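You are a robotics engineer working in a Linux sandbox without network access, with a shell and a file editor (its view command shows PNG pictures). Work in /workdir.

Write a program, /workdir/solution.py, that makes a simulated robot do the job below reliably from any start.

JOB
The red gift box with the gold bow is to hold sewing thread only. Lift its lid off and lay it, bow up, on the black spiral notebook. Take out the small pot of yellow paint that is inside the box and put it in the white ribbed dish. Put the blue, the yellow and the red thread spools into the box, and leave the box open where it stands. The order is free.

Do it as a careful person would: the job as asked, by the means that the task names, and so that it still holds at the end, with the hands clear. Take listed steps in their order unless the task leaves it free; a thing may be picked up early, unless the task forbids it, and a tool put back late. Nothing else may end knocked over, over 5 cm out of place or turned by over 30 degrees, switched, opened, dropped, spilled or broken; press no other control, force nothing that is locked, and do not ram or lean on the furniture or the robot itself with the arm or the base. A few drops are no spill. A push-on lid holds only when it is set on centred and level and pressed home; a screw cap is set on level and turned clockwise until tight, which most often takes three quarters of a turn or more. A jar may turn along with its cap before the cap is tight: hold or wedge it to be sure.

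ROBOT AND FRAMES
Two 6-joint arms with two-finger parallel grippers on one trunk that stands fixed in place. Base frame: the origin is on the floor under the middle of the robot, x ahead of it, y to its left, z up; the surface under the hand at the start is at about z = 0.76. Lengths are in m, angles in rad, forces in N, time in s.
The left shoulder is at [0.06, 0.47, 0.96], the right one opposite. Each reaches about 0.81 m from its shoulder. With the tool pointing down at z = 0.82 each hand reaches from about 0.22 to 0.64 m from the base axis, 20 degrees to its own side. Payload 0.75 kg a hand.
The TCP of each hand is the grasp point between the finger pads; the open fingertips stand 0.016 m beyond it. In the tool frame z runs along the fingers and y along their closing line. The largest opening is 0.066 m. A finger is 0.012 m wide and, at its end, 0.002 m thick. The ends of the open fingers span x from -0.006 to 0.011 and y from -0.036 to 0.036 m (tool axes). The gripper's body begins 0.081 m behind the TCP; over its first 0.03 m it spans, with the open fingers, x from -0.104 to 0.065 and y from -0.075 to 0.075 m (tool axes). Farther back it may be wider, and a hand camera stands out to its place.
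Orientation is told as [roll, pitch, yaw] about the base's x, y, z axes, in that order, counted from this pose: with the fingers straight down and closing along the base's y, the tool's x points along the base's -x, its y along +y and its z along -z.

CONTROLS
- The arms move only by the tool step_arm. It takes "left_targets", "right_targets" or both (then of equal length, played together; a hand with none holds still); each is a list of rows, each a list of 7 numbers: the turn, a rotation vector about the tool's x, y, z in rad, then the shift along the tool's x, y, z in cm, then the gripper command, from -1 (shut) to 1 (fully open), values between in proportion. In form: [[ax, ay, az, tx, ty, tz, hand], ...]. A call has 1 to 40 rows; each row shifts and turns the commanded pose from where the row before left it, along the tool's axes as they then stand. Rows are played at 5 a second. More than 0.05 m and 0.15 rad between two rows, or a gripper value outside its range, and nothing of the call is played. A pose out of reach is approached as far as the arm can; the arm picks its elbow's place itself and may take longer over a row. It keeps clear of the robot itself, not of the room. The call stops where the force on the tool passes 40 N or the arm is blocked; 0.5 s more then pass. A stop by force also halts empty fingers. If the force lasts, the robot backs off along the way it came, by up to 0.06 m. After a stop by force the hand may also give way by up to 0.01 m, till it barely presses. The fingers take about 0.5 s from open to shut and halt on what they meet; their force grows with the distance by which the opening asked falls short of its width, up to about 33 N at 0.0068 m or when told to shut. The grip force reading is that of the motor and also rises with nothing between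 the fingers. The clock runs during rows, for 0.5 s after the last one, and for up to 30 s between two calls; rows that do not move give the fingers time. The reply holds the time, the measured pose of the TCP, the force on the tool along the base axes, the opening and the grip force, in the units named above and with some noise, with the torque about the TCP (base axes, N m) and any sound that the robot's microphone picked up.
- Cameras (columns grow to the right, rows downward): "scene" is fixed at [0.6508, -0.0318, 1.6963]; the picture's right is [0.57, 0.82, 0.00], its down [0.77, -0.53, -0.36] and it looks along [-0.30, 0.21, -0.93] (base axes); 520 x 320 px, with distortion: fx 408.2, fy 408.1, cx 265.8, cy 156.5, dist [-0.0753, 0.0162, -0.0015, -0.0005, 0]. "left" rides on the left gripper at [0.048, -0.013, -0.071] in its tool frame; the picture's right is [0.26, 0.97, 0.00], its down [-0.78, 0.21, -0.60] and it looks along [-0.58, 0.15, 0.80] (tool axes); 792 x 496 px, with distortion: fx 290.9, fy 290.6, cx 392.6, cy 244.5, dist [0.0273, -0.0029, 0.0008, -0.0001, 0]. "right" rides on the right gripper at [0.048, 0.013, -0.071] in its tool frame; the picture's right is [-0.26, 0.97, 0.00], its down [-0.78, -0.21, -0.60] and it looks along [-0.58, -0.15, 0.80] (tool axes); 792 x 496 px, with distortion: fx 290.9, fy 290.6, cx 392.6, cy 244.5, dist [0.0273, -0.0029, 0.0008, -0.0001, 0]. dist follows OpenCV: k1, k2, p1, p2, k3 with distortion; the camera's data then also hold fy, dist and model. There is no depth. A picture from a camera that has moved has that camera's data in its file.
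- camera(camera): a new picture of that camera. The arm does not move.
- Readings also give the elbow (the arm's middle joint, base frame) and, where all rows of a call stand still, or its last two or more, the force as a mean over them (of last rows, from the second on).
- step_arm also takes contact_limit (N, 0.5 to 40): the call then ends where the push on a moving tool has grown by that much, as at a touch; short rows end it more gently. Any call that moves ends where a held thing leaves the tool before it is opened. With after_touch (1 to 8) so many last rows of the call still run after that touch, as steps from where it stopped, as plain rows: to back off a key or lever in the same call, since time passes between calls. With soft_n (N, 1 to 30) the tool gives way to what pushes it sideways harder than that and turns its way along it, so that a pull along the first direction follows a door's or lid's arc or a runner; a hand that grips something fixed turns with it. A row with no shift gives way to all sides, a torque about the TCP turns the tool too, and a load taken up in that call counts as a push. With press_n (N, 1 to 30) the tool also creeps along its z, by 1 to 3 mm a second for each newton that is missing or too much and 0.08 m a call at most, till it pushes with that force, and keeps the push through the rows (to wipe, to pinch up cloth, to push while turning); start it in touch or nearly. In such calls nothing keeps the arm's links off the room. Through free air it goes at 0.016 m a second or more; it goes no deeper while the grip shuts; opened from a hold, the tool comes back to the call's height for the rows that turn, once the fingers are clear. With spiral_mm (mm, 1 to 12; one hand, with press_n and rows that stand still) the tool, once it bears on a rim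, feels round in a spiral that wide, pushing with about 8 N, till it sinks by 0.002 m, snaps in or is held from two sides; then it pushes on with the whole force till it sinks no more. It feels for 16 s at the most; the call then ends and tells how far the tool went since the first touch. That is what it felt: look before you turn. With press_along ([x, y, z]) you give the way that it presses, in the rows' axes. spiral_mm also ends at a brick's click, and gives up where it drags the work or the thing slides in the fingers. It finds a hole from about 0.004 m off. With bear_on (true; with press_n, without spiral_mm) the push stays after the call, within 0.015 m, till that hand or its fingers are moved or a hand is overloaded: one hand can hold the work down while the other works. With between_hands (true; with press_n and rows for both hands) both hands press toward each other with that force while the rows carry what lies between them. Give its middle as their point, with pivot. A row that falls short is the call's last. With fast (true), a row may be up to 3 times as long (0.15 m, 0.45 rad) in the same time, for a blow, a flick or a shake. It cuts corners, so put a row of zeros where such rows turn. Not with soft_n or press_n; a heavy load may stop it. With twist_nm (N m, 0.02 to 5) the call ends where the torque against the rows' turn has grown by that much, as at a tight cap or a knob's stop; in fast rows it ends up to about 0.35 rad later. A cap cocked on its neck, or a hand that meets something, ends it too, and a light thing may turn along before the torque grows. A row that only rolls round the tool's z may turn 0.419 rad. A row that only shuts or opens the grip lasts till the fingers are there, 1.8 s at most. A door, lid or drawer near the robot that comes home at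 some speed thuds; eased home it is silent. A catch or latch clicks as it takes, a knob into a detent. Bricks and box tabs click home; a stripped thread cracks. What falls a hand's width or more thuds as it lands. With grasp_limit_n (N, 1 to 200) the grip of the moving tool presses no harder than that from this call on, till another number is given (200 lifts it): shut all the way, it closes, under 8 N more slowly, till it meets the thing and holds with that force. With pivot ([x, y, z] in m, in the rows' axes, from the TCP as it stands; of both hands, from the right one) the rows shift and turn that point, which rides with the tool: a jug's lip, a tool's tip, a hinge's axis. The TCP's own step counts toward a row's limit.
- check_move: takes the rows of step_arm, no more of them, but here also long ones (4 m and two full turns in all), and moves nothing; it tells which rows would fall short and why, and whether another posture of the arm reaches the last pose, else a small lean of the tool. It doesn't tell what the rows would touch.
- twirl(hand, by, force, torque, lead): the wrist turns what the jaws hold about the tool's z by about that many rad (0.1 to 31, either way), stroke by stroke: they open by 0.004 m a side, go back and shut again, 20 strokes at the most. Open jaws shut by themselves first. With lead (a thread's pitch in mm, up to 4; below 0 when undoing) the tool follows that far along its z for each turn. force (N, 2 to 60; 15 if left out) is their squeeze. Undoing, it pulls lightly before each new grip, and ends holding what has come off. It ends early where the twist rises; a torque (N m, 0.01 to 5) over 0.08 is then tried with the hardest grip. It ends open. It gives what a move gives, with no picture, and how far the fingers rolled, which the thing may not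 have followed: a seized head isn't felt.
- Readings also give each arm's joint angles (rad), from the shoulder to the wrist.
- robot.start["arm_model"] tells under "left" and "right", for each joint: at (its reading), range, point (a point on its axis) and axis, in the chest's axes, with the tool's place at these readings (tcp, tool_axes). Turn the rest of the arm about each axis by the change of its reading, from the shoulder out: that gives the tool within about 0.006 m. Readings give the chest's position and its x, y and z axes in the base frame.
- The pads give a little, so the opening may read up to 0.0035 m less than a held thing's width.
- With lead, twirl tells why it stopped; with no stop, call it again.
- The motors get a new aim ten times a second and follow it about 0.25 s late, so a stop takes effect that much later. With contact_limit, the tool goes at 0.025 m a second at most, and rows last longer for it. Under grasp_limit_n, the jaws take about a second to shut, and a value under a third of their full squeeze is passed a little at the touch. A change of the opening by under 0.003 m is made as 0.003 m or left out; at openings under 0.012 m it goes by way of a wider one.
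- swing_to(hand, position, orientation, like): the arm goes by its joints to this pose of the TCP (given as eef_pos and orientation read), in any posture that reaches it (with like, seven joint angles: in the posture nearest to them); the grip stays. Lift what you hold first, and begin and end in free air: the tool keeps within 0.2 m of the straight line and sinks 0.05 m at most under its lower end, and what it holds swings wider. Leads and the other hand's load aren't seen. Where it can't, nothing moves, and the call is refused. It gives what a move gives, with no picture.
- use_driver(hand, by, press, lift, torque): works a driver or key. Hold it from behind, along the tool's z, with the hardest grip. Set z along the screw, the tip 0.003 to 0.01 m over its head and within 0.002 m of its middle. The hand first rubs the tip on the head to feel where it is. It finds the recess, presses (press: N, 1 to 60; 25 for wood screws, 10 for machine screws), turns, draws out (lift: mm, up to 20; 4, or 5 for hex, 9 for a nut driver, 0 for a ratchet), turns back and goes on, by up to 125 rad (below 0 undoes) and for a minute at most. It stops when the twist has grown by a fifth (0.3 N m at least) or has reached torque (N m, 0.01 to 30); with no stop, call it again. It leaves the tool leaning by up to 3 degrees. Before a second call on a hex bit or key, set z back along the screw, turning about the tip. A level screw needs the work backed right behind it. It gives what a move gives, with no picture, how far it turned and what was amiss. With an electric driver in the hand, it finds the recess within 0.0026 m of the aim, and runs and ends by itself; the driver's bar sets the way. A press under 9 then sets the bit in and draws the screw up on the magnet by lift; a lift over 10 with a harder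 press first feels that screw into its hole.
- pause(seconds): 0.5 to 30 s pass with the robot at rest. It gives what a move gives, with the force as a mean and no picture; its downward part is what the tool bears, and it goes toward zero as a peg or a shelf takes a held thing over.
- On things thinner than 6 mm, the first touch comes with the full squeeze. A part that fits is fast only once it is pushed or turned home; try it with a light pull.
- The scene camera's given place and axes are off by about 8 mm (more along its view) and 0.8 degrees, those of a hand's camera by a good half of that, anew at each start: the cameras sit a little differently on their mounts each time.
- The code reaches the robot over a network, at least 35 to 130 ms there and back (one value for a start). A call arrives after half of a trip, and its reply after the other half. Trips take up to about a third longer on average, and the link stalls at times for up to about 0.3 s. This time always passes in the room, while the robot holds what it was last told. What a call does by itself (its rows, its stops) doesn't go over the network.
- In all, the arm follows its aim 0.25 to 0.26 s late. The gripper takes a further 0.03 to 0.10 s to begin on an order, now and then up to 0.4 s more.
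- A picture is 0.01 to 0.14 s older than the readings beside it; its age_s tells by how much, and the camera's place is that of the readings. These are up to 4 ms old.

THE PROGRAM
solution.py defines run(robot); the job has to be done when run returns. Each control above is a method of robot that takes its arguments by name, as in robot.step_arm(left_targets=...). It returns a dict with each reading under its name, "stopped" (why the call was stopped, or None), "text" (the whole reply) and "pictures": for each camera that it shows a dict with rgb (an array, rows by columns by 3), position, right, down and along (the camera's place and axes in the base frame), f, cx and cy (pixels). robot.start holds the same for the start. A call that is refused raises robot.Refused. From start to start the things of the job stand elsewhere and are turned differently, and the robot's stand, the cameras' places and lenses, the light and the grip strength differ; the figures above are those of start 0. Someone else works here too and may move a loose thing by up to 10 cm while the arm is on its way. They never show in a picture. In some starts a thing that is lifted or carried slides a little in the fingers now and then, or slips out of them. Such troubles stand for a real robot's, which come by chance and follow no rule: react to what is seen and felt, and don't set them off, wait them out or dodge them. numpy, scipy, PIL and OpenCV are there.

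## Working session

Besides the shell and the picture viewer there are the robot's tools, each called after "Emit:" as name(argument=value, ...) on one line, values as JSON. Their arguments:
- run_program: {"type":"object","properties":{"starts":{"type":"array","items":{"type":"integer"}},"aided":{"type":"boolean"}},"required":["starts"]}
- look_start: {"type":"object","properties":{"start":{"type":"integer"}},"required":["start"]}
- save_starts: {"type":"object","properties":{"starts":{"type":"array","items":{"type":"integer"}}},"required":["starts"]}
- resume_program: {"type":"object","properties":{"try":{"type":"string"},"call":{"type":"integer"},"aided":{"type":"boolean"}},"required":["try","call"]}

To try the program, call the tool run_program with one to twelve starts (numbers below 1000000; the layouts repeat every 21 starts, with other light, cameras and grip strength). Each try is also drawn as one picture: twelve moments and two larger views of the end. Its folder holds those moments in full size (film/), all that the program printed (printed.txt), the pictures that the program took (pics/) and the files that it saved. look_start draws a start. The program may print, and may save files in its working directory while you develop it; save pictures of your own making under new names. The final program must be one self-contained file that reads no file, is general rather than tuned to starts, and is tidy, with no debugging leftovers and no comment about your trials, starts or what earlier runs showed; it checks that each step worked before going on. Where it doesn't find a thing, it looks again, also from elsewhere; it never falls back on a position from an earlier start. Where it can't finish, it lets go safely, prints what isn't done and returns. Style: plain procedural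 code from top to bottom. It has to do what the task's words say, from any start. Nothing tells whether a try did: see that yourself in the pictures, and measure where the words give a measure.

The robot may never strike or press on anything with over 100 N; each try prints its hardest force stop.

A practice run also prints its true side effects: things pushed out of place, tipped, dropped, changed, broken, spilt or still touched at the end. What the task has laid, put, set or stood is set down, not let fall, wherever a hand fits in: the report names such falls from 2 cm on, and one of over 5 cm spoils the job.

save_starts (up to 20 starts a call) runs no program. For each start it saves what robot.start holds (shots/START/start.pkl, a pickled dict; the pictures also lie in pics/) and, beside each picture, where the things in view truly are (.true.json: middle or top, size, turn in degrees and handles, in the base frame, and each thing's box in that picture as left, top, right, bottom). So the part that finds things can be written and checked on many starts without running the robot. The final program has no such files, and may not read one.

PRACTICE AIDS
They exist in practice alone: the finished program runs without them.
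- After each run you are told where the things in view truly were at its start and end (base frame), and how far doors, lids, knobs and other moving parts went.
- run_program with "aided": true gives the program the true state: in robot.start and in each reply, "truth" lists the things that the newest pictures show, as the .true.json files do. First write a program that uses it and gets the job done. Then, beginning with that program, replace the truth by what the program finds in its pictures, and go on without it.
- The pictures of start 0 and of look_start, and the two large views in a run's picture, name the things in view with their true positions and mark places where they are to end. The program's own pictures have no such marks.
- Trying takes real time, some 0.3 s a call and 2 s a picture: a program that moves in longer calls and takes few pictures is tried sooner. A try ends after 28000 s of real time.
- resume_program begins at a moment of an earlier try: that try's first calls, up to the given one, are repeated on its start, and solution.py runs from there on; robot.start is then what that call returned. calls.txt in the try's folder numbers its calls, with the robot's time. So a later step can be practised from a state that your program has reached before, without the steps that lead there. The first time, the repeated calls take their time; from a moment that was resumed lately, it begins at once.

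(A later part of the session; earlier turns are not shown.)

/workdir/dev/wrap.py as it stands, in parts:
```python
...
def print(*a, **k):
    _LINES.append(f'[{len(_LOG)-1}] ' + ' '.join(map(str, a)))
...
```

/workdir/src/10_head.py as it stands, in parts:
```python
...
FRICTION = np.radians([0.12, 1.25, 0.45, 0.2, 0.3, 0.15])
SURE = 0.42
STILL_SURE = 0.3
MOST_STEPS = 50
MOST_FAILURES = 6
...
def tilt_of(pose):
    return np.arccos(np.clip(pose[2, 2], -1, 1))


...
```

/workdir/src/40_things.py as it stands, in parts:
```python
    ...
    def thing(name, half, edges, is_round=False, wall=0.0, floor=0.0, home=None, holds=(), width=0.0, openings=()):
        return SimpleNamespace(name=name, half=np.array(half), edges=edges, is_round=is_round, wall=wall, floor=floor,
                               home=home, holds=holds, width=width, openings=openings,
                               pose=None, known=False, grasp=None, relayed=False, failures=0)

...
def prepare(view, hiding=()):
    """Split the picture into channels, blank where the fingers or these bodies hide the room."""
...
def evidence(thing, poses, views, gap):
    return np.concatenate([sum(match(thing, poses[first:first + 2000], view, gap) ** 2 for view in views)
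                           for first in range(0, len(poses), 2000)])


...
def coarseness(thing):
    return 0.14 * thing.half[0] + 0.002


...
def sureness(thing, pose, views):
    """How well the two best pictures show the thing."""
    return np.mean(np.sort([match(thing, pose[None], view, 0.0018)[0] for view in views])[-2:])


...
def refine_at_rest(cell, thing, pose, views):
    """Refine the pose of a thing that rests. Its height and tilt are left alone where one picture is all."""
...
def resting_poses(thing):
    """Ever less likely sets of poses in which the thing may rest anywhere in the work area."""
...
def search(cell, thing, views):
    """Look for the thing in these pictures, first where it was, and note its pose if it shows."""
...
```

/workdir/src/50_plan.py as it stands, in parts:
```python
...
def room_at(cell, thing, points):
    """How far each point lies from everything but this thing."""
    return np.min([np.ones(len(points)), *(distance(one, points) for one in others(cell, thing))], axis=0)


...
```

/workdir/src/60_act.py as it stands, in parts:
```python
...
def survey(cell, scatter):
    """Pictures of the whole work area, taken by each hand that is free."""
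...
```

```bash
cd /workdir; cat src/40_things.py
```

```text
# ---------------------------------------------------------------- what the things look like

def edge(points, outward, channel, contrast, front, back=np.zeros(3), thickness=1.0, reverse=-1.0):
    """Points on a contour, across which a channel drops by about this contrast on the way outward.

    It shows where the face with the normal front looks at the camera and the one with back does not.
    Reverse tells how much a rise counts, as where a white thing lies in the hand's shadow.
    """
    points, outward, front, back = np.broadcast_arrays(points, outward, front, back)
    blur = 1.0 if channel == "light" else 1.6
    return SimpleNamespace(points=points.reshape(-1, 3), outward=blur * unit(outward).reshape(-1, 3),
                           faces=np.reshape([front, back], (2, -1, 3)), channel=channel,
                           contrast=contrast, thickness=thickness, reverse=reverse)


def joined(*edges):
    first = vars(edges[0])
    return SimpleNamespace(**{**first, **{key: np.concatenate([vars(one)[key] for one in edges], axis=-2)
                                          for key in ("points", "outward", "faces")}})


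def circle(count, start=0.0):
    angles = start + np.arange(count) * 2 * np.pi / count
    return np.c_[np.cos(angles), np.sin(angles), np.zeros(count)]


def rectangle(half_x, half_y, count):
    """Points along the four sides, and their normals."""
    normals = circle(4)[:, None]
    along = np.cross(UP, normals) * np.linspace(-0.92, 0.92, count)[:, None]
    return (normals + along) * [half_x, half_y, 0], normals


def flanks(sides, turned, radius, heights, channel, contrast):
    """The upright contours of a body, between faces that are turned this far to both sides."""
    around = circle(sides, turned)
    points = radius * around + np.multiply.outer(heights, UP)[:, None]
    faces = np.array([circle(sides), circle(sides, 2 * turned)])[:, None]
    return edge(points, around, channel, contrast, faces, faces[::-1])


def spool_edges(colour, flange, flange_thickness):
    around, ends = circle(20), np.array([UP, -UP])[:, None]
    near_side = around - 0.15 * ends
    return [edge(0.014 * around + 0.0213 * ends, around, flange, 0.1, ends, near_side, reverse=0.6),
            edge(0.003 * circle(8) + 0.0215 * ends, circle(8), "light", -0.2, ends, thickness=0.002),
            joined(flanks(12, np.pi / 12, 0.0122, [-0.009, -0.003, 0.003, 0.009], colour, 0.3),
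                   edge(0.014 * around + (0.0215 - flange_thickness) * ends, ends - around, colour, 0.3, ends, -near_side),
                   edge(0.012 * around - 0.0155 * ends, around - ends, colour, 0.3, near_side, -ends))]


def pot_edges():
    around = circle(24)
    near_side = around - 0.15 * UP
    return [edge(0.0205 * circle(32) + 0.022 * UP, circle(32), "light", 0.08, UP, reverse=0.6),
            joined(flanks(12, np.pi / 12, 0.0213, [-0.001, 0.002, 0.005], "yellow", 0.4),
                   edge(0.021 * around + 0.0078 * UP, UP - around, "yellow", 0.4, near_side),
                   edge(0.021 * around[::2] - 0.0035 * UP, around[::2] - UP, "yellow", 0.4, near_side[::2]))]


def dish_edges():
    return [edge(radius * circle(32) + 0.023 * UP, way * circle(32), "light", 0.15, UP, thickness=0.002)
            for radius, way in ((0.045, 1), (0.0405, -1))]


def notebook_edges():
    points, normals = rectangle(0.0775, 0.105, 14)
    return [joined(edge(points + 0.0065 * UP, normals + UP, "light", -0.4, UP, normals),
                   edge(points - 0.0045 * UP, normals - UP, "light", -0.4, normals))]


def lid_edges():
    points, normals = rectangle(0.0695, 0.0695, 10)
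    sides = circle(2)[:, None]
    ribbon = 0.0094 * sides + np.outer(np.r_[-65:-24:8, 25:66:8], [0, 0.001, 0])
    return [joined(edge(points + 0.014 * UP, normals + UP, "red", 0.3, UP, normals),
                   flanks(4, np.pi / 4, 0.0695 * np.sqrt(2), [-0.01, 0.0, 0.01], "red", 0.3)),
            edge(ribbon + 0.0145 * UP, sides, "yellow", 0.4, UP, thickness=0.006)]


def box_edges():
    points, normals = rectangle(0.0647, 0.0647, 14)
    return [edge(points + 0.0485 * UP, -normals, "red", 0.12, UP, thickness=0.0),
            joined(edge(points[:, ::2] - 0.0485 * UP, normals - UP, "red", 0.3, normals),
                   flanks(4, np.pi / 4, 0.0655 * np.sqrt(2), np.linspace(-0.04, 0.04, 5), "red", 0.3))]


def make_things():
    """Each thing's frame lies in its middle, and half is half its size.

    A hollow thing has a wall and a floor. One that is to be moved has a home, the heights at which
    the pads may hold it, its width there, and the openings with which to go round it and to let it go.
    """
    def thing(name, half, edges, is_round=False, wall=0.0, floor=0.0, home=None, holds=(), width=0.0, openings=()):
        return SimpleNamespace(name=name, half=np.array(half), edges=edges, is_round=is_round, wall=wall, floor=floor,
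                               home=home, holds=holds, width=width, openings=openings,
                               pose=None, known=False, grasp=None, relayed=False, failures=0)

    def spool(colour, *flange):
        return thing(colour + " spool", (0.014, 0.014, 0.0215), spool_edges(colour, *flange), True,
                     home=box, holds=(0.004, 0.008), width=0.022, openings=(0.04, 0.036))

    box = thing("box", (0.0655, 0.0655, 0.0485), box_edges(), wall=0.0035, floor=0.004)
    notebook = thing("notebook", (0.0775, 0.105, 0.0065), notebook_edges())
    dish = thing("dish", (0.045, 0.045, 0.023), dish_edges(), True, wall=0.006, floor=0.008)
    lid = thing("lid", (0.0695, 0.0695, 0.0145), lid_edges(),
                home=notebook, holds=(0.027,), width=0.016, openings=(0.04, 0.04))
    pot = thing("pot", (0.022, 0.022, 0.0225), pot_edges(), True,
                home=dish, holds=(0.005, 0.009, 0.0125, 0.016), width=0.04, openings=(0.052, 0.048))
    things = [lid, pot, spool("blue", "light", 0.0028), spool("yellow", "warm", 0.0045), spool("red", "light", 0.0028),
              box, notebook, dish]
    return {one.name: one for one in things}


def hull_points(thing, heights=(-1, 1)):
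    """Points round the thing's side, at these shares of its half height."""
    around = circle(16) if thing.is_round else circle(16) / np.abs(circle(16)).max(1, keepdims=True)
    return np.concatenate([(around + height * UP) * thing.half for height in heights])


def finger_points(width):
    """Points on the outer faces of both fingers, in the tool's frame."""
    z, back, front, outside = 0.001 * np.array(FINGER).T
    points = [np.c_[back + share * (front - back), side * (outside + width / 2), z]
              for side in (1, -1) for share in (0.0, 0.5, 1.0)]
    return np.reshape(points, (2, -1, 3))


# ---------------------------------------------------------------- finding things

def pixels(view, points):
    """Where points of the camera's frame lie in the picture."""
    flat = points @ view.lens.T
    return flat[..., :2] / np.maximum(flat[..., 2:], 1e-3)


def prepare(view, hiding=()):
    """Split the picture into channels, blank where the fingers or these bodies hide the room."""
    view.camera = camera_pose(view, view.arm.error)
    tool = kinematics(view.arm, view.joints, view.arm.error)[0]
    hidden = (view.rgb.max(2) == 0).astype(np.uint8)
    fingers = finger_points(view.width)
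    inner = fingers * [1, 0, 1] + np.sign(fingers) * [0, view.width / 2, 0]
    for body in [*np.concatenate([fingers, inner], axis=1), *hiding]:
        outline = pixels(view, apply(np.linalg.inv(view.camera) @ tool, body))
        cv2.fillConvexPoly(hidden, cv2.convexHull(outline.astype(np.int32)), 1)
    balanced = cv2.GaussianBlur((view.rgb / np.exp(view.arm.cast)).astype(np.float32), (0, 0), 0.6)
    red, green, blue = np.log(balanced + 12).transpose(2, 0, 1)
    blank = np.where(cv2.dilate(hidden, np.ones((7, 7), np.uint8)), np.float32("nan"), np.float32(0))
    view.channels = {"light": blank + (red + green + blue) / 3,
                     "warm": blank + red - blue,
                     "red": blank + np.maximum(red - green - 0.7 * np.abs(green - blue) - 0.03, 0),
                     "yellow": blank + np.maximum(np.minimum(red, green) - blue - 0.2, 0),
                     "blue": blank + 1.5 * np.maximum(blue - np.maximum(red - 0.15, green) - 0.05, 0)}
    return view


def projections_of(view, poses):
    return (view.lens @ np.linalg.inv(view.camera)[:3] @ poses).astype(np.float32)


def sample(view, channel, projections, points):
    rows = projections.reshape(-1, 4) @ np.c_[points, np.ones(len(points))].T.astype(np.float32)
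    u, v, depth = rows.reshape(len(projections), 3, -1).transpose(1, 0, 2)
    depth = np.maximum(depth, 1e-4)
    return cv2.remap(view.channels[channel], u / depth, v / depth, cv2.INTER_LINEAR, borderValue=float("nan"))


def match(thing, poses, view, gap):
    """How well the picture shows the thing at each pose, from 0 to 1, sampled this far beside its edges."""
    projections = projections_of(view, poses)
    eyes = np.einsum("nji,nj->ni", poses[:, :3, :3], view.camera[:3, 3] - poses[:, :3, 3])
    total, count = 0.0, 0.0
    for one in thing.edges:
        front, back = (eyes @ face.T > np.sum(face * one.points, 1) for face in one.faces)
        drop = (sample(view, one.channel, projections, one.points - min(gap, one.thickness) * one.outward)
                - sample(view, one.channel, projections, one.points + gap * one.outward))
        shown = front & ~back & np.isfinite(drop)
        hits = np.tanh(drop / one.contrast)
        hits = np.where(shown, np.maximum(hits, -one.reverse * hits), 0).sum(1)
        shown = shown.sum(1)
        total, count = total + shown * np.log(np.maximum(hits / np.maximum(shown, 1), 0) + 0.03), count + shown
    return np.exp(total / np.maximum(count, 1)) * count / (count + 5)


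def evidence(thing, poses, views, gap):
    return np.concatenate([sum(match(thing, poses[first:first + 2000], view, gap) ** 2 for view in views)
                           for first in range(0, len(poses), 2000)])


def nudged(pose, steps, axes):
    """The pose after each of these shifts along and turns about the axes of a frame."""
    moves = np.tile(np.eye(4), (len(steps), 1, 1))
    moves[:, :3, 3], moves[:, :3, :3] = steps[:, :3], Rotation.from_rotvec(steps[:, 3:]).as_matrix()
    return axes @ moves @ (np.linalg.inv(axes) @ pose)


def coarseness(thing):
    return 0.14 * thing.half[0] + 0.002


def refine(cell, thing, pose, views, spread):
    """The best pose near this one. Spread tells how far it may shift along and turn about the base's axes."""
    axes, widest = frame(position=pose[:3, 3]), max(spread[:3])
    finest = min(0.001, 0.005 * min(np.linalg.norm((view.camera - pose)[:3, 3]) for view in views))
    steps = cell.random.standard_normal((1500, 6))
    for gap in np.geomspace(min(0.8 * coarseness(thing), widest), finest, 12):
        score = evidence(thing, nudged(pose, steps * spread, axes), views, gap)
        best = steps[np.argsort(-score / (1 + 0.02 * np.sum(steps ** 2, 1)))[:20]]
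        steps = (best.mean(0) + 0.22 * cell.random.standard_normal((250, 20)) @ (best - best.mean(0))
                 + 0.25 * gap / widest * cell.random.standard_normal((250, 6)))
    return nudged(pose, best.mean(0)[None] * spread, axes)[0]


def sureness(thing, pose, views):
    """How well the two best pictures show the thing."""
    return np.mean(np.sort([match(thing, pose[None], view, 0.0018)[0] for view in views])[-2:])


def is_upright(pose):
    return abs(pose[2, 2]) > 0.9


def refine_at_rest(cell, thing, pose, views):
    """Refine the pose of a thing that rests. Its height and tilt are left alone where one picture is all."""
    several = len(views) > 1
    shift = max(0.005, 0.6 * coarseness(thing)) if several else 0.003
    tilt = 0.08 * (several and thing.name == "lid")
    yaw = 0.0 if thing.is_round and is_upright(pose) else 0.1 if thing.is_round else 0.05 if several else 0.02
    return refine(cell, thing, pose, views, np.array([shift, shift, 0.004 if several else 0.0005, tilt, tilt, yaw]))


def resting_poses(thing):
    """Ever less likely sets of poses in which the thing may rest anywhere in the work area."""
    def laid(rotations, heights, step):
        places = grid(*(np.arange(low, high, step) for low, high in WORK_AREA), TABLE + np.array(heights))
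        return poses_at(places, rotations)

    step, radius, height = coarseness(thing), thing.half[0], thing.half[2]
    if thing.name == "lid":
        yield laid(spins(30)[:15], [height + 0.071, height + 0.013], step)
        leaning = [yaw @ turn(0.55 * way) for yaw in spins(24)[:12] for way in circle(4)]
        yield np.r_[laid(spins(30)[:15], [height + 0.097], step), laid(leaning, [height + 0.04], 1.3 * step)]
    elif not thing.is_round:
        yield laid(spins(36)[:18], [height], step)
    else:
        yield laid(spins(1), [height + 0.002], step)
        if thing.home:
            lying = spins(16)[:16 if thing.name == "pot" else 8] @ turn([0.0, np.pi / 2, 0.0])
            yield np.r_[laid(spins(1), [height + 0.013], step), laid(lying, [radius + 0.002], 1.3 * step)]


def search(cell, thing, views):
    """Look for the thing in these pictures, first where it was, and note its pose if it shows."""
    def best_of(starts):
        fits = np.array([refine_at_rest(cell, thing, start, views) for start in starts])
        return fits[np.argmax(evidence(thing, fits, views, 0.0018))]

    def likely_starts():
        if thing.pose is not None:
            yield [thing.pose], STILL_SURE
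        for poses in resting_poses(thing):
            if thing.is_round and thing.home:
                poses = poses[room_at(cell, thing, poses[:, :3, 3]) > 0.3 * thing.half[0]]
            score, starts = evidence(thing, poses, views, coarseness(thing)), []
            for _ in range(6):
                starts.append(poses[np.argmax(score)])
                score[np.linalg.norm(poses[:, :3, 3] - starts[-1][:3, 3], axis=1) < 0.012] = 0
            yield starts, SURE

    thing.known = False
    for starts, needed in likely_starts():
        pose = best_of(starts)
        print(' . search', thing.name, len(starts), len(views), np.round(pose[:3, 3], 4), 'tilt %.0f' % np.degrees(tilt_of(pose)), 'sure %.2f' % sureness(thing, pose, views))  # DEV
        if sureness(thing, pose, views) > needed:
            thing.pose, thing.known = pose, True
            break
    return thing.known
```

```bash
cd /workdir; cat src/50_plan.py
```

```text
# ---------------------------------------------------------------- planning

def hand_points(arm, width):
    points = [*finger_points(width)]
    for x0, x1, y0, y1, z in BODY:
        count = 8 + (x1 - x0) * (y1 - y0) // 200
        shares = np.r_[grid([0, 1], [0, 0.5, 1]), np.c_[np.arange(count) * 0.618 % 1, np.linspace(0, 1, count)]]
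        points.append(0.001 * np.c_[[x0, y0] + shares * [x1 - x0, y1 - y0], np.full(len(shares), z)] * [1, arm.side, 1])
    return np.concatenate(points)


def distance(thing, points):
    """How far the points lie outside the thing."""
    def corner(across, up):
        return np.hypot(np.maximum(across, 0), np.maximum(up, 0)) + np.minimum(np.maximum(across, up), 0)

    x, y, z = np.moveaxis(apply(np.linalg.inv(thing.pose).astype(np.float32), points), -1, 0)
    half_x, half_y, half_z = thing.half.tolist()
    across = np.hypot(x, y) - half_x if thing.is_round else corner(np.abs(x) - half_x, np.abs(y) - half_y)
    outside = corner(across, np.abs(z) - half_z)
    if thing.wall:
        return np.maximum(outside, -corner(across + thing.wall, thing.floor - half_z - z))
    if thing.name == "lid":
        return np.minimum(outside, corner(corner(np.abs(x) - 0.043, np.abs(y) - 0.01), np.abs(z - 0.025) - 0.013))
    return outside


def others(cell, thing):
    return [one for one in cell.things.values() if one is not thing and one.known]


def room_at(cell, thing, points):
    """How far each point lies from everything but this thing."""
    return np.min([np.ones(len(points)), *(distance(one, points) for one in others(cell, thing))], axis=0)


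def clearance(cell, thing, poses, points):
    """How near these points come, at each pose, to the table and to everything but this thing."""
    points = apply(poses.astype(np.float32), points.astype(np.float32))
    nearest = points[..., 2].min(1) - TABLE
    for one in others(cell, thing):
        near = np.linalg.norm(poses[:, :3, 3] - one.pose[:3, 3], axis=1) < 0.15 + np.linalg.norm(one.half)
        nearest[near] = np.minimum(nearest[near], distance(one, points[near]).min(1))
    return nearest


def rate(cell, arm, thing, hands, points, needed):
    """The merit of hand poses: room around the hand first, then an upright hand and an unwound wrist."""
    way = wrist_way(arm, hands)
    reach = np.linalg.norm(way + (0.035 if thing.name == "lid" else 0.005) * UP, axis=1)
    bend, roll = wrist_angles(arm, hands)
    tilt = np.arccos(np.clip(-hands[:, 2, 2], -1, 1))
    usable = ((reach < WRIST_REACH) & (bend > 0.2) & (roll < 2.2) & (tilt < 0.95)
              & (np.sum(hands[:, :2, 2] * unit(way[:, :2]), axis=1) > -0.4)
              & (np.abs(hands[:, 2, 1]) < (0.15 if thing.is_round else 0.7)))
    room = np.full(len(hands), -1.0)
    room[usable] = clearance(cell, thing, hands[usable], points)
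    strain = 0.004 * tilt + 0.0005 * roll + 0.25 * np.maximum(reach - EASY_REACH, 0)
    poor_sight = 0.02 * np.maximum(hands[:, 2, 0], 0)
    merit = np.minimum(room, 0.006) + 0.1 * np.minimum(room, 0.025) - strain - poor_sight
    return np.where(room >= needed, merit, -np.inf)


def home_places(thing):
    """The poses in which the thing would rest in its home, and a liking for each."""
    home = thing.home
    rise_by = (home.floor - home.half[2] if home.wall else home.half[2]) + thing.half[2]
    offsets = np.arange(-0.04, 0.041, 0.008) if home.name == "box" else [0.0]
    poses = home.pose @ poses_at(grid(offsets, offsets, [rise_by]), spins(72 if home.is_round else 4))
    return poses, 0.05 * (poses[:, :2, 3] - home.pose[:2, 3]) @ [0.9, -0.4]


def spare_places(cell, thing):
    """Poses on bare table where both arms reach the thing, and a liking for each."""
    places = grid(np.arange(0.28, 0.47, 0.015), np.arange(-0.12, 0.17, 0.015), [TABLE])
    spots = poses_at(places, spins(1))
    patch = np.concatenate([share * (thing.half[0] + 0.012) * circle(12) for share in (0.3, 0.65, 1.0)])
    rough = [np.std(sample(view, "light", projections_of(view, spots), patch), axis=1) for view in cell.overview]
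    bare = np.sum(np.array(rough) < 0.05, axis=0) >= 2
    room = room_at(cell, thing, places + 0.01 * UP) - thing.half[0]
    stretch = np.max([np.linalg.norm(places[:, :2] - arm.shoulder[:2], axis=1) for arm in cell.arms], axis=0)
    liking = 0.1 * np.minimum(room, 0.04) - 0.1 * np.maximum(stretch - EASY_REACH, 0) - 0.01 * np.abs(places[:, 0] - 0.35)
    best = [k for k in np.argsort(-liking) if bare[k] and room[k] > 0.01][:4]
    return poses_at(places[best] + thing.half[2] * UP, spins(24)), np.repeat(liking[best], 24)


def best_place(cell, arm, thing, grasp, places, needed):
    """The merit of the best of the places for this grasp, and the thing's pose there."""
    poses, liking = places
    if not len(poses):
        return -np.inf, None
    points = np.r_[hand_points(arm, thing.openings[1]), apply(np.linalg.inv(grasp), hull_points(thing, (0, 1)))]
    merit = rate(cell, arm, thing, poses @ grasp, points, needed) + liking
    return merit.max(), poses[merit.argmax()]


def best_grasp(cell, thing, places, needed):
    """The arm, the turn of the thing's frame and the hand's pose in that frame that serve best, or None."""
    turns = spins(72 if thing.is_round else 2)
    if thing.name.endswith("spool"):
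        turns = np.r_[turns, turns @ DOWN]
    turns = poses_at(np.zeros((1, 3)), turns)
    best, plan = -np.inf, None
    for arm, hold, tilt in itertools.product(cell.arms, thing.holds, np.radians(np.arange(-54, 55, 3))):
        grasp = hand_pose(hold * UP, 0.0, tilt) @ frame(position=-PAD)
        picks = rate(cell, arm, thing, thing.pose @ turns @ grasp, hand_points(arm, thing.openings[0]), needed)
        if np.isfinite(picks.max()):
            merit = picks.max() + best_place(cell, arm, thing, grasp, places, needed)[0] - 0.3 * hold
            if merit > best:
                best, plan = merit, (arm, turns[picks.argmax()], grasp)
    return plan


def options(cell, thing):
    """Where to take the thing and with how much room: home if that goes well, else first to a spare place."""
    yield True, home_places(thing), 0.004
    if not thing.relayed:
        yield False, spare_places(cell, thing), 0.004
    yield True, home_places(thing), 0.0005
    yield False, spare_places(cell, thing), 0.001
```

```bash
cd /workdir; cat src/60_act.py
```

```text
# ---------------------------------------------------------------- looking

def holds_load(arm):
    return bool(arm.held) and arm.width > 0.5 * arm.held.width


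def load_points(arm):
    """The outline of what the hand holds, in the tool's frame."""
    return [apply(np.linalg.inv(arm.held.grasp), 1.08 * hull_points(arm.held))] if arm.held else []


def survey(cell, scatter):
    """Pictures of the whole work area, taken by each hand that is free."""
    views = []
    for arm in cell.arms[::-1]:
        for place, heading, tilt in SURVEY * (not arm.held):
            offset = scatter * cell.random.uniform(-1, 1, 3)
            travel(cell, arm, overview_pose(arm, place + offset * [0.04, 0.04, 0], heading + 25 * offset[2], tilt))
            views.append(take_view(cell, arm))
    return views


def views_round(cell, point):
    """Three pictures of a place from different sides."""
    arm = min(cell.arms, key=lambda arm: np.linalg.norm(point - arm.shoulder) - 0.1 * arm.side + bool(arm.held))
    dx, dy, _ = point - arm.shoulder
    views = []
    for heading, tilt in ((-0.7, 0.1), (0.0, 0.0), (0.7, 0.1)):
        pose = hand_pose([*point[:2], TABLE + 0.03], np.arctan2(dy, dx) + heading, tilt)
        pose = leaned(arm, pose @ frame(position=[0.03, 0.0, -0.19]), pose[:3, 3], EASY_REACH)
        travel(cell, arm, at_height(pose, max(pose[2, 3], CRUISE)))
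        views.append(prepare(take_view(cell, arm), load_points(arm)))
    return views


def find(cell, *things):
    """Look for things near the first one's last place, and then all over the table for those that don't show."""
    if things[0].pose is not None:
        views = views_round(cell, things[0].pose[:3, 3])
        things = [thing for thing in things if not search(cell, thing, views)]
    for _ in range(2):
        if things:
            cell.overview = [prepare(view) for view in survey(cell, 1.0)]
            things = [thing for thing in things if not search(cell, thing, cell.overview)]
    if things:
        raise Trouble(f"the {things[0].name} was not found")


def get_bearings(cell):
    """Calibrate the arms, find what shows, and take the height of the table from the closed box."""
    lid, box = cell.things["lid"], cell.things["box"]
    views = survey(cell, 0.0)
    for _ in range(2):
        if calibrate(cell, views) >= 80:
            break
        views += survey(cell, 1.0)
    for arm in cell.arms:
        arm.cast = colour_cast([view for view in views if view.arm is arm])
    cell.overview = [prepare(view) for view in views]
    if not search(cell, lid, cell.overview):
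        find(cell, lid)
    too_high = lid.pose[2, 3] - (TABLE + 0.0855)
    for arm in cell.arms:
        arm.error[10] -= too_high
    for view in cell.overview:
        view.camera = camera_pose(view, view.arm.error)
    lid.pose = shifted(lid.pose, -too_high * UP)
    box.pose, box.known = frame(turn(yaw_of(lid.pose) * UP), [*lid.pose[:2, 3], TABLE + box.half[2]]), True
    for thing in cell.things.values():
        if thing.name not in ("lid", "box", "pot"):
            search(cell, thing, cell.overview)


def glance(cell, thing, view):
    """Correct a thing's pose from one close picture. Tell how far it lay off, which is endless if it doesn't show."""
    pose = refine_at_rest(cell, thing, thing.pose, [view])
    print(' . glance', thing.name, np.round(1000 * (pose - thing.pose)[:3, 3], 1), 'sure %.2f' % sureness(thing, pose, [view]))  # DEV
    if sureness(thing, pose, [view]) < STILL_SURE:
        return np.inf
    off, thing.pose = np.linalg.norm((pose - thing.pose)[:3, 3]), pose
    return off


def check_load(cell, arm, view):
    """Make sure that the thing is still held, and see whether it has slid down or swung between the pads."""
    thing, tool = arm.held, tool_pose(arm)
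    if not holds_load(arm):
        raise Trouble(f"the {thing.name} has left the hand")
    level = unit(np.cross(UP, tool[:3, 1]))
    pads = frame(np.transpose([level, tool[:3, 1], np.cross(level, tool[:3, 1])]), apply(tool, PAD[None])[0])
    before = tool @ np.linalg.inv(thing.grasp)
    steps = grid(np.linspace(-0.002, 0.002, 5), [-0.0015, 0.0, 0.0015], np.arange(-0.004, 0.022, 0.001),
                 [0.0], np.linspace(-0.4, 0.4, 21), [0.0])
    poses = nudged(before, steps, pads)
    doubt = 1 + 0.08 * np.linalg.norm(steps / [0.004, 0.004, 0.01, 1, 0.2, 1], axis=1)
    pose = poses[np.argmax(evidence(thing, poses, [view], 0.0006 if thing.is_round else 0.001) / doubt)]
    _FITS.append(dict(at=view.call, name=thing.name, start=before, pose=pose, calls=[view.call], held=True, errors=[x.error.copy() for x in cell.arms]))  # DEV
    print(' . load', thing.name, np.round(1000 * pads[:3, :3].T @ (pose - before)[:3, 3], 1), np.round(np.degrees(pads[:3, :3].T @ turn_between(before, pose)), 1), 'sure %.2f -> %.2f' % (sureness(thing, before, [view]), sureness(thing, pose, [view])), 'w', arm.width)  # DEV
    if sureness(thing, pose, [view]) > max(0.5, 1.4 * sureness(thing, before, [view])):
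        rights_itself = thing.is_round and np.linalg.norm(turn_between(before, pose)) < 0.2
        thing.grasp = np.linalg.inv(frame(before[:3, :3], pose[:3, 3]) if rights_itself else pose) @ tool


# ---------------------------------------------------------------- moving things

def safe_height(cell, arm, thing, start, end, points):
    """The lowest height of the TCP at which these points of the hand pass over everything from start to end."""
    path = np.array([start, *poses_between(arm, start, end, 0.01)])
    for height in np.arange(max(start[2, 3], end[2, 3]) + 0.045, CRUISE, 0.01):
        path[:, 2, 3] = height
        if clearance(cell, thing, path, points).min() > 0.02:
            return height
    return CRUISE


def viewpoint(pose, height):
    """A pose at this height over a grasp, drawn back so that the camera has the place in sight."""
    back = 0.6 * UP - pose[:3, 2]
    return shifted(pose, back / back[2] * (height - pose[2, 3]))


def pick_up(cell, thing, arm, turned, grasp):
    def target():
        return thing.pose @ turned @ grasp

    def look_again():
        if glance(cell, thing, prepare(take_view(cell, arm))) > 0.012:
            raise Trouble(f"the {thing.name} is not where it was")

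    def go_down(pose):
        if lower(cell, arm, pose) > 0.005:
            raise Trouble(f"something is in the way down to the {thing.name}")

    arm.grip = grip_for(thing.openings[0])
    stretch = reach_of(arm, shifted(target(), (0.035 if thing.name == "lid" else 0.005) * UP))
    travel(cell, arm, viewpoint(target(), max(target()[2, 3] + 0.08, 0.9)), CRUISE, stretch)
    look_again()
    move(cell, arm, at_height(target(), tool_pose(arm)[2, 3]))
    go_down(shifted(target(), 0.03 * UP))
    play(cell, arm, still_rows(arm, 2))
    look_again()
    go_down(target())
    print(' . at grasp', np.round(1000 * (tool_pose(arm) - target())[:3, 3], 1), np.round(np.degrees(turn_between(target(), tool_pose(arm))), 1))  # DEV
    set_opening(cell, arm, 0.0)
    print(' . width', arm.width)  # DEV
    if not -0.005 < arm.width - thing.width < 0.007:
        raise Trouble(f"the fingers did not close on the {thing.name}")
    arm.held = thing
    thing.grasp = np.linalg.inv(thing.pose @ turned) @ tool_pose(arm)
    rise(cell, arm, tool_pose(arm)[2, 3] + 0.045)
    check_load(cell, arm, prepare(take_view(cell, arm)))


def carry_over(cell, arm, goal):
    """Carry the load to where the camera sees the goal, no higher than needed."""
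    thing, end = arm.held, goal @ arm.held.grasp
    points = np.concatenate([hand_points(arm, arm.width), *load_points(arm)])
    height = safe_height(cell, arm, thing, shifted(tool_pose(arm), -0.045 * UP), end, points)
    travel(cell, arm, viewpoint(end, height), height, reach_of(arm, shifted(end, 0.005 * UP)))


def is_near(poses, pose):
    return np.abs((poses - pose)[..., :3, :] * [1, 1, 1, 20]).max(axis=(-2, -1)) < 0.35


def choose_place(cell, arm, to_home, earlier):
    """Whether the held thing can go home, and the pose to set it down in, near the earlier choice if that serves."""
    thing = arm.held
    for at_home in [True] * (to_home and thing.home.known) + [False]:
        poses, liking = home_places(thing) if at_home else spare_places(cell, thing)
        places = poses, liking + 0.02 * is_near(poses, earlier)
        merit, goal = best_place(cell, arm, thing, thing.grasp, places, -0.003 if at_home else 0.002)
        if np.isfinite(merit):
            return at_home, goal
    raise Trouble(f"there is no room to set the {thing.name} down")


def put_down(cell, arm, to_home):
    """Set the held thing down in its home or on a spare place. Tell which it was."""
    thing, home = arm.held, arm.held.home
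    at_home, goal = choose_place(cell, arm, to_home, np.eye(4))
    for _ in range(4):
        carry_over(cell, arm, goal)
        view = take_view(cell, arm)
        check_load(cell, arm, prepare(view))
        moved = at_home and home.wall and glance(cell, home, prepare(view, load_points(arm))) > 0.012
        if moved:
            find(cell, home)
        earlier = goal
        at_home, goal = choose_place(cell, arm, to_home, earlier)
        if is_near(goal, earlier) and not moved:
            break
    else:
        raise Trouble(f"no steady place was seen for the {thing.name}")
    end = shifted(goal @ thing.grasp, -0.001 * UP)
    move(cell, arm, at_height(end, tool_pose(arm)[2, 3]))
    left = lower(cell, arm, end)
    print(' . at place', np.round(1000 * (tool_pose(arm) - end)[:3, 3], 1), np.round(np.degrees(turn_between(end, tool_pose(arm))), 1), at_home)  # DEV
    if left > 0.02:
        raise Trouble(f"something is in the way down for the {thing.name}")
    arm.held, thing.pose = None, goal
    set_opening(cell, arm, thing.openings[1])
    rise(cell, arm, CRUISE)
    return at_home


def is_home(thing):
    home = thing.home
    if not (thing.known and home.known):
        return False
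    local = np.linalg.inv(home.pose) @ thing.pose
    off = np.abs(local[:3, 3])
    if home.name == "notebook":
        return off[0] < 0.02 and off[1] < 0.04 and off[2] < 0.028 and tilt_of(local) < 0.07
    if home.name == "dish":
        return np.hypot(*off[:2]) < 0.018 and off[2] < 0.013 and tilt_of(local) < 0.3
    return max(off[:2]) < 0.055 and off[2] < 0.035


def fetch(cell, thing):
    """Take a thing one leg of its way home, and look where it has come to rest."""
    for to_home, places, needed in options(cell, thing):
        plan = best_grasp(cell, thing, places, needed)
        if plan:
            break
    else:
        raise Trouble(f"no hand gets at the {thing.name}")
    print(' . plan', thing.name, plan[0].name, 'home' if to_home else 'spare', needed, 'tilt %.0f hold %.4f' % (np.degrees(np.arcsin(-plan[2][2, 0])), (plan[2] @ [*PAD, 1])[2]))  # DEV
    pick_up(cell, thing, *plan)
    at_home = put_down(cell, plan[0], to_home)
    thing.relayed = not at_home
    find(cell, thing, *[thing.home] * at_home)
    if at_home and not is_home(thing):
        raise Trouble(f"the {thing.name} does not rest in its place as it should")


def let_go(cell, arm):
    """Set down what the hand still holds, on bare table or else where it is, and get the hand clear."""
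    thing = arm.held
    if holds_load(arm):
        with attempt():
            rise(cell, arm, tool_pose(arm)[2, 3] + 0.045)
            put_down(cell, arm, False)
    if arm.held:
        thing.pose = tool_pose(arm) @ np.linalg.inv(thing.grasp)
        if holds_load(arm):
            with attempt():
                lower(cell, arm, shifted(tool_pose(arm), (TABLE + thing.half[2] - thing.pose[2, 3]) * UP))
        arm.held = None
    if arm.grip == -1:
        set_opening(cell, arm, arm.width + 0.012)
    with attempt():
        rise(cell, arm, CRUISE)


# ---------------------------------------------------------------- the job

def undone(cell):
    return [thing for thing in cell.things.values() if thing.home and not is_home(thing)]


def advance(cell, thing):
    """Do the next step that brings the thing home."""
    box, pot = cell.things["box"], cell.things["pot"]
    if thing.name != "lid" and pot.pose is None:
        pot.pose = at_height(box.pose, TABLE + box.floor + pot.half[2])
        find(cell, box, pot)
    elif not thing.known:
        find(cell, thing)
    elif not thing.home.known:
        find(cell, thing.home)
    else:
        fetch(cell, thing)


def inspect(cell):
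    """Look once more at each home and at what belongs there."""
    for home in (cell.things[name] for name in ("box", "dish", "notebook")):
        find(cell, home, *[thing for thing in cell.things.values() if thing.home is home])


def work(cell):
    for _ in range(MOST_STEPS):
        waiting = undone(cell)
        try:
            if waiting:
                advance(cell, waiting[0])
            else:
                inspect(cell)
                if not undone(cell):
                    return
        except Trouble as trouble:
            print(f"Trouble: {trouble}.")
            for arm in cell.arms:
                let_go(cell, arm)
            if waiting:
                waiting[0].known = False
                waiting[0].failures += 1
                if waiting[0].failures == MOST_FAILURES:
                    return


def run(robot):
    cell = SimpleNamespace(robot=robot, arms=[make_arm(robot.start, name) for name in ("left", "right")],
                           things=make_things(), overview=[], random=np.random.default_rng(0))
    take_readings(cell, robot.start)
    with attempt():
        get_bearings(cell)
        work(cell)
        for arm in cell.arms:
            park(cell, arm)
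    for thing in undone(cell):
        print(f"Not done: the {thing.name} is not in its place, the {thing.home.name}.")
```

```bash
cd /workdir; cat dev/fp.py; cat dev/wrap.py; cat build.sh; ls runs | tail -30
```

```text
"""true and best false scores of the full search in the survey pictures"""
import sys,time; sys.path.insert(0,'/workdir/dev')
from slide import *
import lib
for run in sys.argv[1:]:
    cell,V,L,F=load(run); vs=list(V.values())[:14]
    for a in cell.arms: a.cast=colour_cast([v for v in vs if v.arm is a])
    vs=[prepare(v) for v in vs]; out=[]; lines=[]
    lib.print=lambda *a: lines.append(a)
    for n in ('lid','notebook','dish','blue spool','yellow spool','red spool'): lib.search(cell,cell.things[n],vs); out.append(lines[-1][-1][-4:])
    box=cell.things['box']; box.pose=at_height(cell.things['lid'].pose,0.8085); box.known=True
    print(run,'true',out,end=' false')
    for n in ('pot','blue spool','yellow spool','red spool'):
        th=cell.things[n]; ghost=SimpleNamespace(**vars(th)); ghost.pose=None; lib.SURE=2; lines.clear(); lib.search(cell,ghost,vs); lib.SURE=0.42
        print('',n[:3],[l[-1][-4:]+('*' if th.pose is not None and np.linalg.norm(l[4]-th.pose[:3,3])<0.03 else '') for l in lines],end='')
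    print()


# ================= development wrapper =================
import pickle as _pickle, time as _time, traceback as _tb
_LOG = []
def _keep(name, args, r):
    d = {k: v for k, v in r.items() if k != 'pictures'}
    d['pictures'] = {c: {k: v for k, v in p.items() if k != 'rgb'} for c, p in (r.get('pictures') or {}).items()}
    _LOG.append((name, args, d))
class _Robot:
    def __init__(s, r):
        s.r = r; s.start = r.start; s.Refused = r.Refused; _keep('start', {}, r.start)
    def __getattr__(s, name):
        def f(**kw):
            r = getattr(s.r, name)(**kw); _keep(name, kw, r); return r
        return f
_run = run
_print = print
_LINES = []
def print(*a, **k):
    _LINES.append(f'[{len(_LOG)-1}] ' + ' '.join(map(str, a)))
_FITS = []; _CELL = []
_take_view = take_view
def take_view(cell, arm):
    v = _take_view(cell, arm); v.call = len(_LOG) - 1; _CELL[:] = [cell]; return v
def _hook(f, kind):
    def g(cell, thing, pose, views, *a):
        r = f(cell, thing, pose, views, *a)
        _FITS.append(dict(at=len(_LOG) - 1, name=thing.name, start=pose, pose=r, calls=[v.call for v in views], held=any(x.held is thing for x in cell.arms),
                          errors=[x.error.copy() for x in cell.arms], grasp=thing.grasp))
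        return r
    return g
refine = _hook(refine, 'refine')
def run(robot):
    try:
        _run(_Robot(robot))
    except BaseException:
        _LINES.append(_tb.format_exc()); _print(_tb.format_exc()[-600:]); raise
    finally:
        _pickle.dump(_LOG, open('log.pkl', 'wb')); _pickle.dump(_FITS, open('fits.pkl', 'wb'))
        open('notes.txt', 'w').write('\n'.join(_LINES) + '\n')
        _print('\n'.join(l for l in _LINES if ' . ' not in l)[-500:])
#!/bin/bash
cd /workdir
if [ "$1" = final ]; then cat src/*.py | grep -v '# DEV$' > solution.py; else cat src/*.py dev/wrap.py > solution.py; fi
python -c "compile(open('solution.py').read(),'s','exec')"
004_start0
005_start0
006_start0
007_start19
007_start2
007_start6
008_start2
009_start1
009_start11
009_start12
009_start17
009_start19
009_start8
010_start0
011_start0
011_start1
011_start17
011_start3
011_start5
011_start9
012_start1
012_start10
012_start11
012_start2
012_start3
012_start4
012_start5
012_start6
012_start7
012_start8
```

View /workdir/start0/pics/000_scene.png

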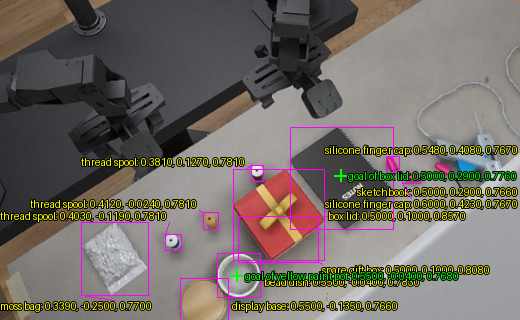

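```bash
cd /workdir; python - <<'EOF'
import glob,re,collections,numpy as np
D=collections.defaultdict(list)
for f in glob.glob('runs/012_*/notes.txt'):
    for l in open(f):
        m=re.search(r'\. search (.*?) (\d+) (\d+) \[.*sure ([\d.]+)',l)
        if m: D[(m[1],int(m[2]),int(m[3]))].append(float(m[4]))
        m=re.search(r'\. glance (.*?) \[.*sure ([\d.]+)',l)
        if m: D[(m[1],0,1)].append(float(m[2]))
for k in sorted(D): print(k,len(D[k]),np.round(np.percentile(D[k],[0,10,50,100]),2))
EOF
cat runs/012_start1/notes.txt | cut -c1-150 | head -70; cat dev/sum.py
```

```text
('blue spool', 0, 1) 26 [0.58 0.61 0.64 0.8 ]
('blue spool', 1, 3) 23 [0.55 0.59 0.65 0.74]
('blue spool', 6, 14) 10 [0.76 0.77 0.79 0.8 ]
('box', 0, 1) 30 [0.78 0.79 0.82 0.87]
('box', 1, 3) 50 [0.78 0.8  0.83 0.88]
('dish', 0, 1) 10 [0.58 0.6  0.79 0.85]
('dish', 1, 3) 20 [0.89 0.9  0.92 0.94]
('dish', 6, 14) 10 [0.86 0.88 0.89 0.9 ]
('lid', 0, 1) 20 [0.65 0.67 0.71 0.78]
('lid', 1, 3) 20 [0.65 0.66 0.74 0.79]
('lid', 6, 14) 10 [0.66 0.67 0.74 0.79]
('notebook', 1, 3) 20 [0.48 0.48 0.52 0.59]
('notebook', 6, 14) 10 [0.67 0.69 0.73 0.82]
('pot', 0, 1) 44 [0.36 0.45 0.69 0.79]
('pot', 1, 3) 42 [0.58 0.62 0.72 0.77]
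('red spool', 0, 1) 22 [0.62 0.63 0.67 0.8 ]
('red spool', 1, 3) 21 [0.56 0.64 0.69 0.75]
('red spool', 6, 14) 10 [0.75 0.76 0.8  0.82]
('yellow spool', 0, 1) 32 [0.65 0.69 0.75 0.83]
('yellow spool', 1, 3) 26 [0.53 0.59 0.73 0.77]
('yellow spool', 6, 14) 10 [0.79 0.79 0.8  0.83]
[30]  . search lid 6 14 [0.5564 0.1512 0.8481] tilt 0 sure 0.67
[30]  . search blue spool 6 14 [ 0.4564 -0.0825  0.7817] tilt 0 sure 0.79
[30]  . search yellow spool 6 14 [ 0.5104 -0.1162  0.7826] tilt 0 sure 0.81
[30]  . search red spool 6 14 [ 0.3282 -0.0436  0.7816] tilt 0 sure 0.79
[30]  . search notebook 6 14 [0.4274 0.3778 0.7638] tilt 0 sure 0.71
[30]  . search dish 6 14 [0.6062 0.0117 0.7839] tilt 0 sure 0.89
[30]  . plan lid left home 0.004 tilt 21 hold 0.0270
[32]  . glance lid [ 0.2 -0.7 -0. ] sure 0.74
[40]  . glance lid [ 0. -0. -0.] sure 0.68
[43]  . at grasp [-1.4 -0.2  1.2] [-0.1  0.1  0.2]
[44]  . width 0.0147
[49]  . load lid [-0.5 -0.1 -0.6] [-0.1 -1.1  0.1] sure 0.69 -> 0.63 w 0.0147
[52]  . load lid [-0.  -0.4  0.5] [ 0.  -1.5  0.2] sure 0.49 -> 0.60 w 0.0147
[59]  . at place [ 1.2 -0.6  2.9] [ 0.  -0.4 -0.2] True
[70]  . search lid 1 3 [0.4286 0.3767 0.7855] tilt 1 sure 0.77
[70]  . search notebook 1 3 [0.4276 0.3781 0.7647] tilt 0 sure 0.48
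[76]  . search box 1 3 [0.5553 0.1517 0.8075] tilt 0 sure 0.82
[76]  . search pot 1 3 [0.556  0.1517 0.787 ] tilt 0 sure 0.64
[76]  . plan pot left spare 0.004 tilt 9 hold 0.0050
[79]  . glance pot [ 0.2  0.3 -0.1] sure 0.56
[87]  . glance pot [-0.5  0.1 -0.1] sure 0.66
[91]  . at grasp [ 1.2 -1.7  0.4] [ 0.1 -0.1 -0.1]
[92]  . width 0.0385
[97]  . load pot [ 0.7 -0.1 -1.4] [ 0.   0.6 -0. ] sure 0.65 -> 0.68 w 0.0385
[103]  . load pot [-1.3 -0.  10.4] [ 0.6  6.9 -0.2] sure 0.48 -> 0.44 w 0.0385
[110]  . at place [ 0.5 -0.8  0.9] [-0.3 -0.1 -0.2] False
[121]  . search pot 1 3 [0.3388 0.0278 0.7828] tilt 0 sure 0.64
[121]  . plan pot right home 0.0005 tilt 51 hold 0.0125
[125]  . glance pot [-1.1  1.3 -0. ] sure 0.77
[133]  . glance pot [ 0.9 -0.5 -0.1] sure 0.71
[137]  . at grasp [-1.3 -2.2 -3.4] [-0.1  0.3  0.1]
[138]  . width 0.0394
[143]  . load pot [-0.4 -0.1 -0.9] [-0.1  0.3  0.1] sure 0.41 -> 0.66 w 0.0394
[145]  . load pot [-0.1  0.   0.2] [-0.   0.1  0.1] sure 0.56 -> 0.59 w 0.0394
[152]  . at place [0.6 1.5 2.1] [ 0.2 -0.7  0. ] False
[164]  . search pot 1 3 [0.3409 0.0299 0.783 ] tilt 0 sure 0.64
[164]  . plan pot right home 0.0005 tilt 51 hold 0.0125
[168]  . glance pot [-1.3  1.4 -0. ] sure 0.72
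[177]  . glance pot [ 1.1 -0.5  0. ] sure 0.66
[182]  . at grasp [-0.5  1.  -0.8] [ 0.3  0.4 -0.2]
[183]  . width 0.0394
[188]  . load pot [ 0.1  0.2 -0.7] [ 0.1  2.9 -0.1] sure 0.35 -> 0.51 w 0.0394
[190]  . load pot [0.3 0.1 1.1] [-0.1  3.7  0. ] sure 0.51 -> 0.53 w 0.0394
[197]  . at place [0.4 0.5 1.9] [-0.1 -0.4  0.2] False
[209]  . search pot 1 3 [0.3415 0.0307 0.7824] tilt 0 sure 0.65
[209]  . plan pot right home 0.0005 tilt 51 hold 0.0125
[213]  . glance pot [-0.5  1.1  0. ] sure 0.73
[222]  . glance pot [ 0.6 -0.2  0.2] sure 0.71
[225]  . at grasp [ 0.1 -1.1 -0.3] [ 0.2 -0.3 -0. ]
[226]  . width 0.0394
[231]  . load pot [0.2 0.2 0.5] [-0.1  3.6  0.1] sure 0.44 -> 0.64 w 0.0394
[236]  . load pot [-0.2 -0.2 -0.5] [0.1 2.2 0.1] sure 0.34 -> 0.64 w 0.0394
[236]  . glance dish [ 2.1  1.8 -0.1] sure 0.58
[243]  . at place [1.2 0.6 1.6] [ 0.1 -0.3 -0. ] True
[256]  . search pot 1 3 [0.6109 0.0132 0.7914] tilt 0 sure 0.76
[256]  . search dish 1 3 [0.6068 0.0115 0.7837] tilt 0 sure 0.93
[256]  . plan blue spool right spare 0.004 tilt -0 hold 0.0040
[260]  . glance blue spool [ 0.8 -0.3 -0. ] sure 0.64
[268]  . glance blue spool [0.  0.2 0. ] sure 0.69
[273]  . at grasp [-1.8  0.3 -0.1] [ 0.1  0.3 -0.1]
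[274]  . width 0.0222
[279]  . load blue spool [-0.6  0.2 -0.1] [ 0.  -0.8 -0.1] sure 0.79 -> 0.83 w 0.0222
[281]  . load blue spool [-0.3 -0.   0.5] [-0.1 -1.   0.1] sure 0.65 -> 0.69 w 0.0222
[286]  . at place [-1.1  0.3  0.6] [-0.3  0.   0.3] False
[298]  . search blue spool 1 3 [0.3238 0.0294 0.7796] tilt 0 sure 0.70
[298]  . plan blue spool left home 0.004 tilt 3 hold 0.0040
[301]  . glance blue spool [-0.4  0.4 -0. ] sure 0.64
[310]  . glance blue spool [ 0.4 -0.1  0.1] sure 0.64
[315]  . at grasp [ 0.9 -0.5  0.8] [-0.2 -0.   0.1]
[316]  . width 0.022
import sys,re,pickle,numpy as np,glob,os
np.set_printoptions(suppress=True,precision=1,linewidth=200)
def vec(s): return np.array([float(x) for x in s.split()])
for run in sys.argv[1:]:
    run=os.path.basename(run); N=open(f'/workdir/runs/{run}/notes.txt').read()
    g=np.array([vec(m) for m in re.findall(r'at grasp \[(.*?)\]',N)]); p=np.array([vec(m) for m in re.findall(r'at place \[(.*?)\]',N)])
    gl=[(float(s),n) for n,s in re.findall(r'glance (.*?) \[.*sure (\S+)',N)]; se=[(float(s),n) for n,s in re.findall(r'search (.*?) \d+ \d+ \[.*sure (\S+)',N)]
    ld=[(int(c),n,vec(a),vec(b),float(s0),float(s1)) for c,n,a,b,s0,s1 in re.findall(r'\[(\d+)\]  . load (.*?) \[(.*?)\] \[(.*?)\] sure (\S+) -> (\S+)',N)]
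    print(run,'legs',len(p),'| grasp xy %.1f z %.1f..%.1f'%(np.hypot(*g[:,:2].T).max(),g[:,2].min(),g[:,2].max()),'| place xy %.1f z %.1f..%.1f'%(np.hypot(*p[:,:2].T).max(),p[:,2].min(),p[:,2].max()),'| glance',min(gl),'| search',min(se))
    for c,n,a,b,s0,s1 in ld:
        if s1>max(0.42,1.4*s0) and (abs(a[2])>3 or abs(b[1])>4) or s1<0.42: print('     load',c,n,a,'rot %.0f'%b[1],s0,s1)
    for l in N.splitlines():
        if ' . ' not in l or 'stopped' in l: print('    ',l[:150])
```

```bash
cd /workdir; python - <<'EOF'
def sub(path, old, new):
    s = open(path).read(); assert s.count(old) == 1, (path, old, s.count(old)); open(path, 'w').write(s.replace(old, new))
s = open('src/40_things.py').read()
i = s.index('def search(')
s = s[:i] + '''def search(cell, thing, views, needed=SURE):
    """Look for the thing in these pictures, and note its pose if it shows. Its last place needs less proof."""
    def likely_starts():
        if thing.pose is not None:
            yield [thing.pose], LAST_PLACE_CREDIT
        for poses in resting_poses(thing):
            if thing.is_round and thing.home:
                poses = poses[room_at(cell, thing, poses[:, :3, 3]) > 0.3 * thing.half[0]]
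            score, starts = evidence(thing, poses, views, coarseness(thing)), []
            for _ in range(6):
                starts.append(poses[np.argmax(score)])
                score[np.linalg.norm(poses[:, :3, 3] - starts[-1][:3, 3], axis=1) < 0.012] = 0
            yield starts, 0.0

    thing.known = False
    for starts, credit in likely_starts():
        fits = np.array([refine_at_rest(cell, thing, start, views) for start in starts])
        pose = fits[np.argmax(evidence(thing, fits, views, 0.0018))]
        sure = sureness(thing, pose, views) + credit
        print(' . search', thing.name, len(starts), len(views), np.round(pose[:3, 3], 4), 'tilt %.0f' % np.degrees(tilt_of(pose)), 'sure %.2f' % (sure - credit))  # DEV
        if sure > needed:
            thing.pose, thing.known, needed = pose, True, sure
        if sure > SURE:
            break
    return thing.known
'''
open('src/40_things.py', 'w').write(s)
sub('src/10_head.py', 'SURE = 0.42\nSTILL_SURE = 0.3\n', 'SURE = 0.61\nFAIRLY_SURE = 0.48\nSTILL_SURE = 0.3\nLAST_PLACE_CREDIT = 0.2\n')
sub('src/60_act.py', '''    for _ in range(2):
        if things:
            cell.overview = [prepare(view) for view in survey(cell, 1.0)]
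            things = [thing for thing in things if not search(cell, thing, cell.overview)]
''', '''    for needed in (SURE, FAIRLY_SURE):
        if things:
            cell.overview = [prepare(view) for view in survey(cell, 1.0)]
            things = [thing for thing in things if not search(cell, thing, cell.overview, needed)]
''')
EOF
./build.sh
```

```text
(no output)
```

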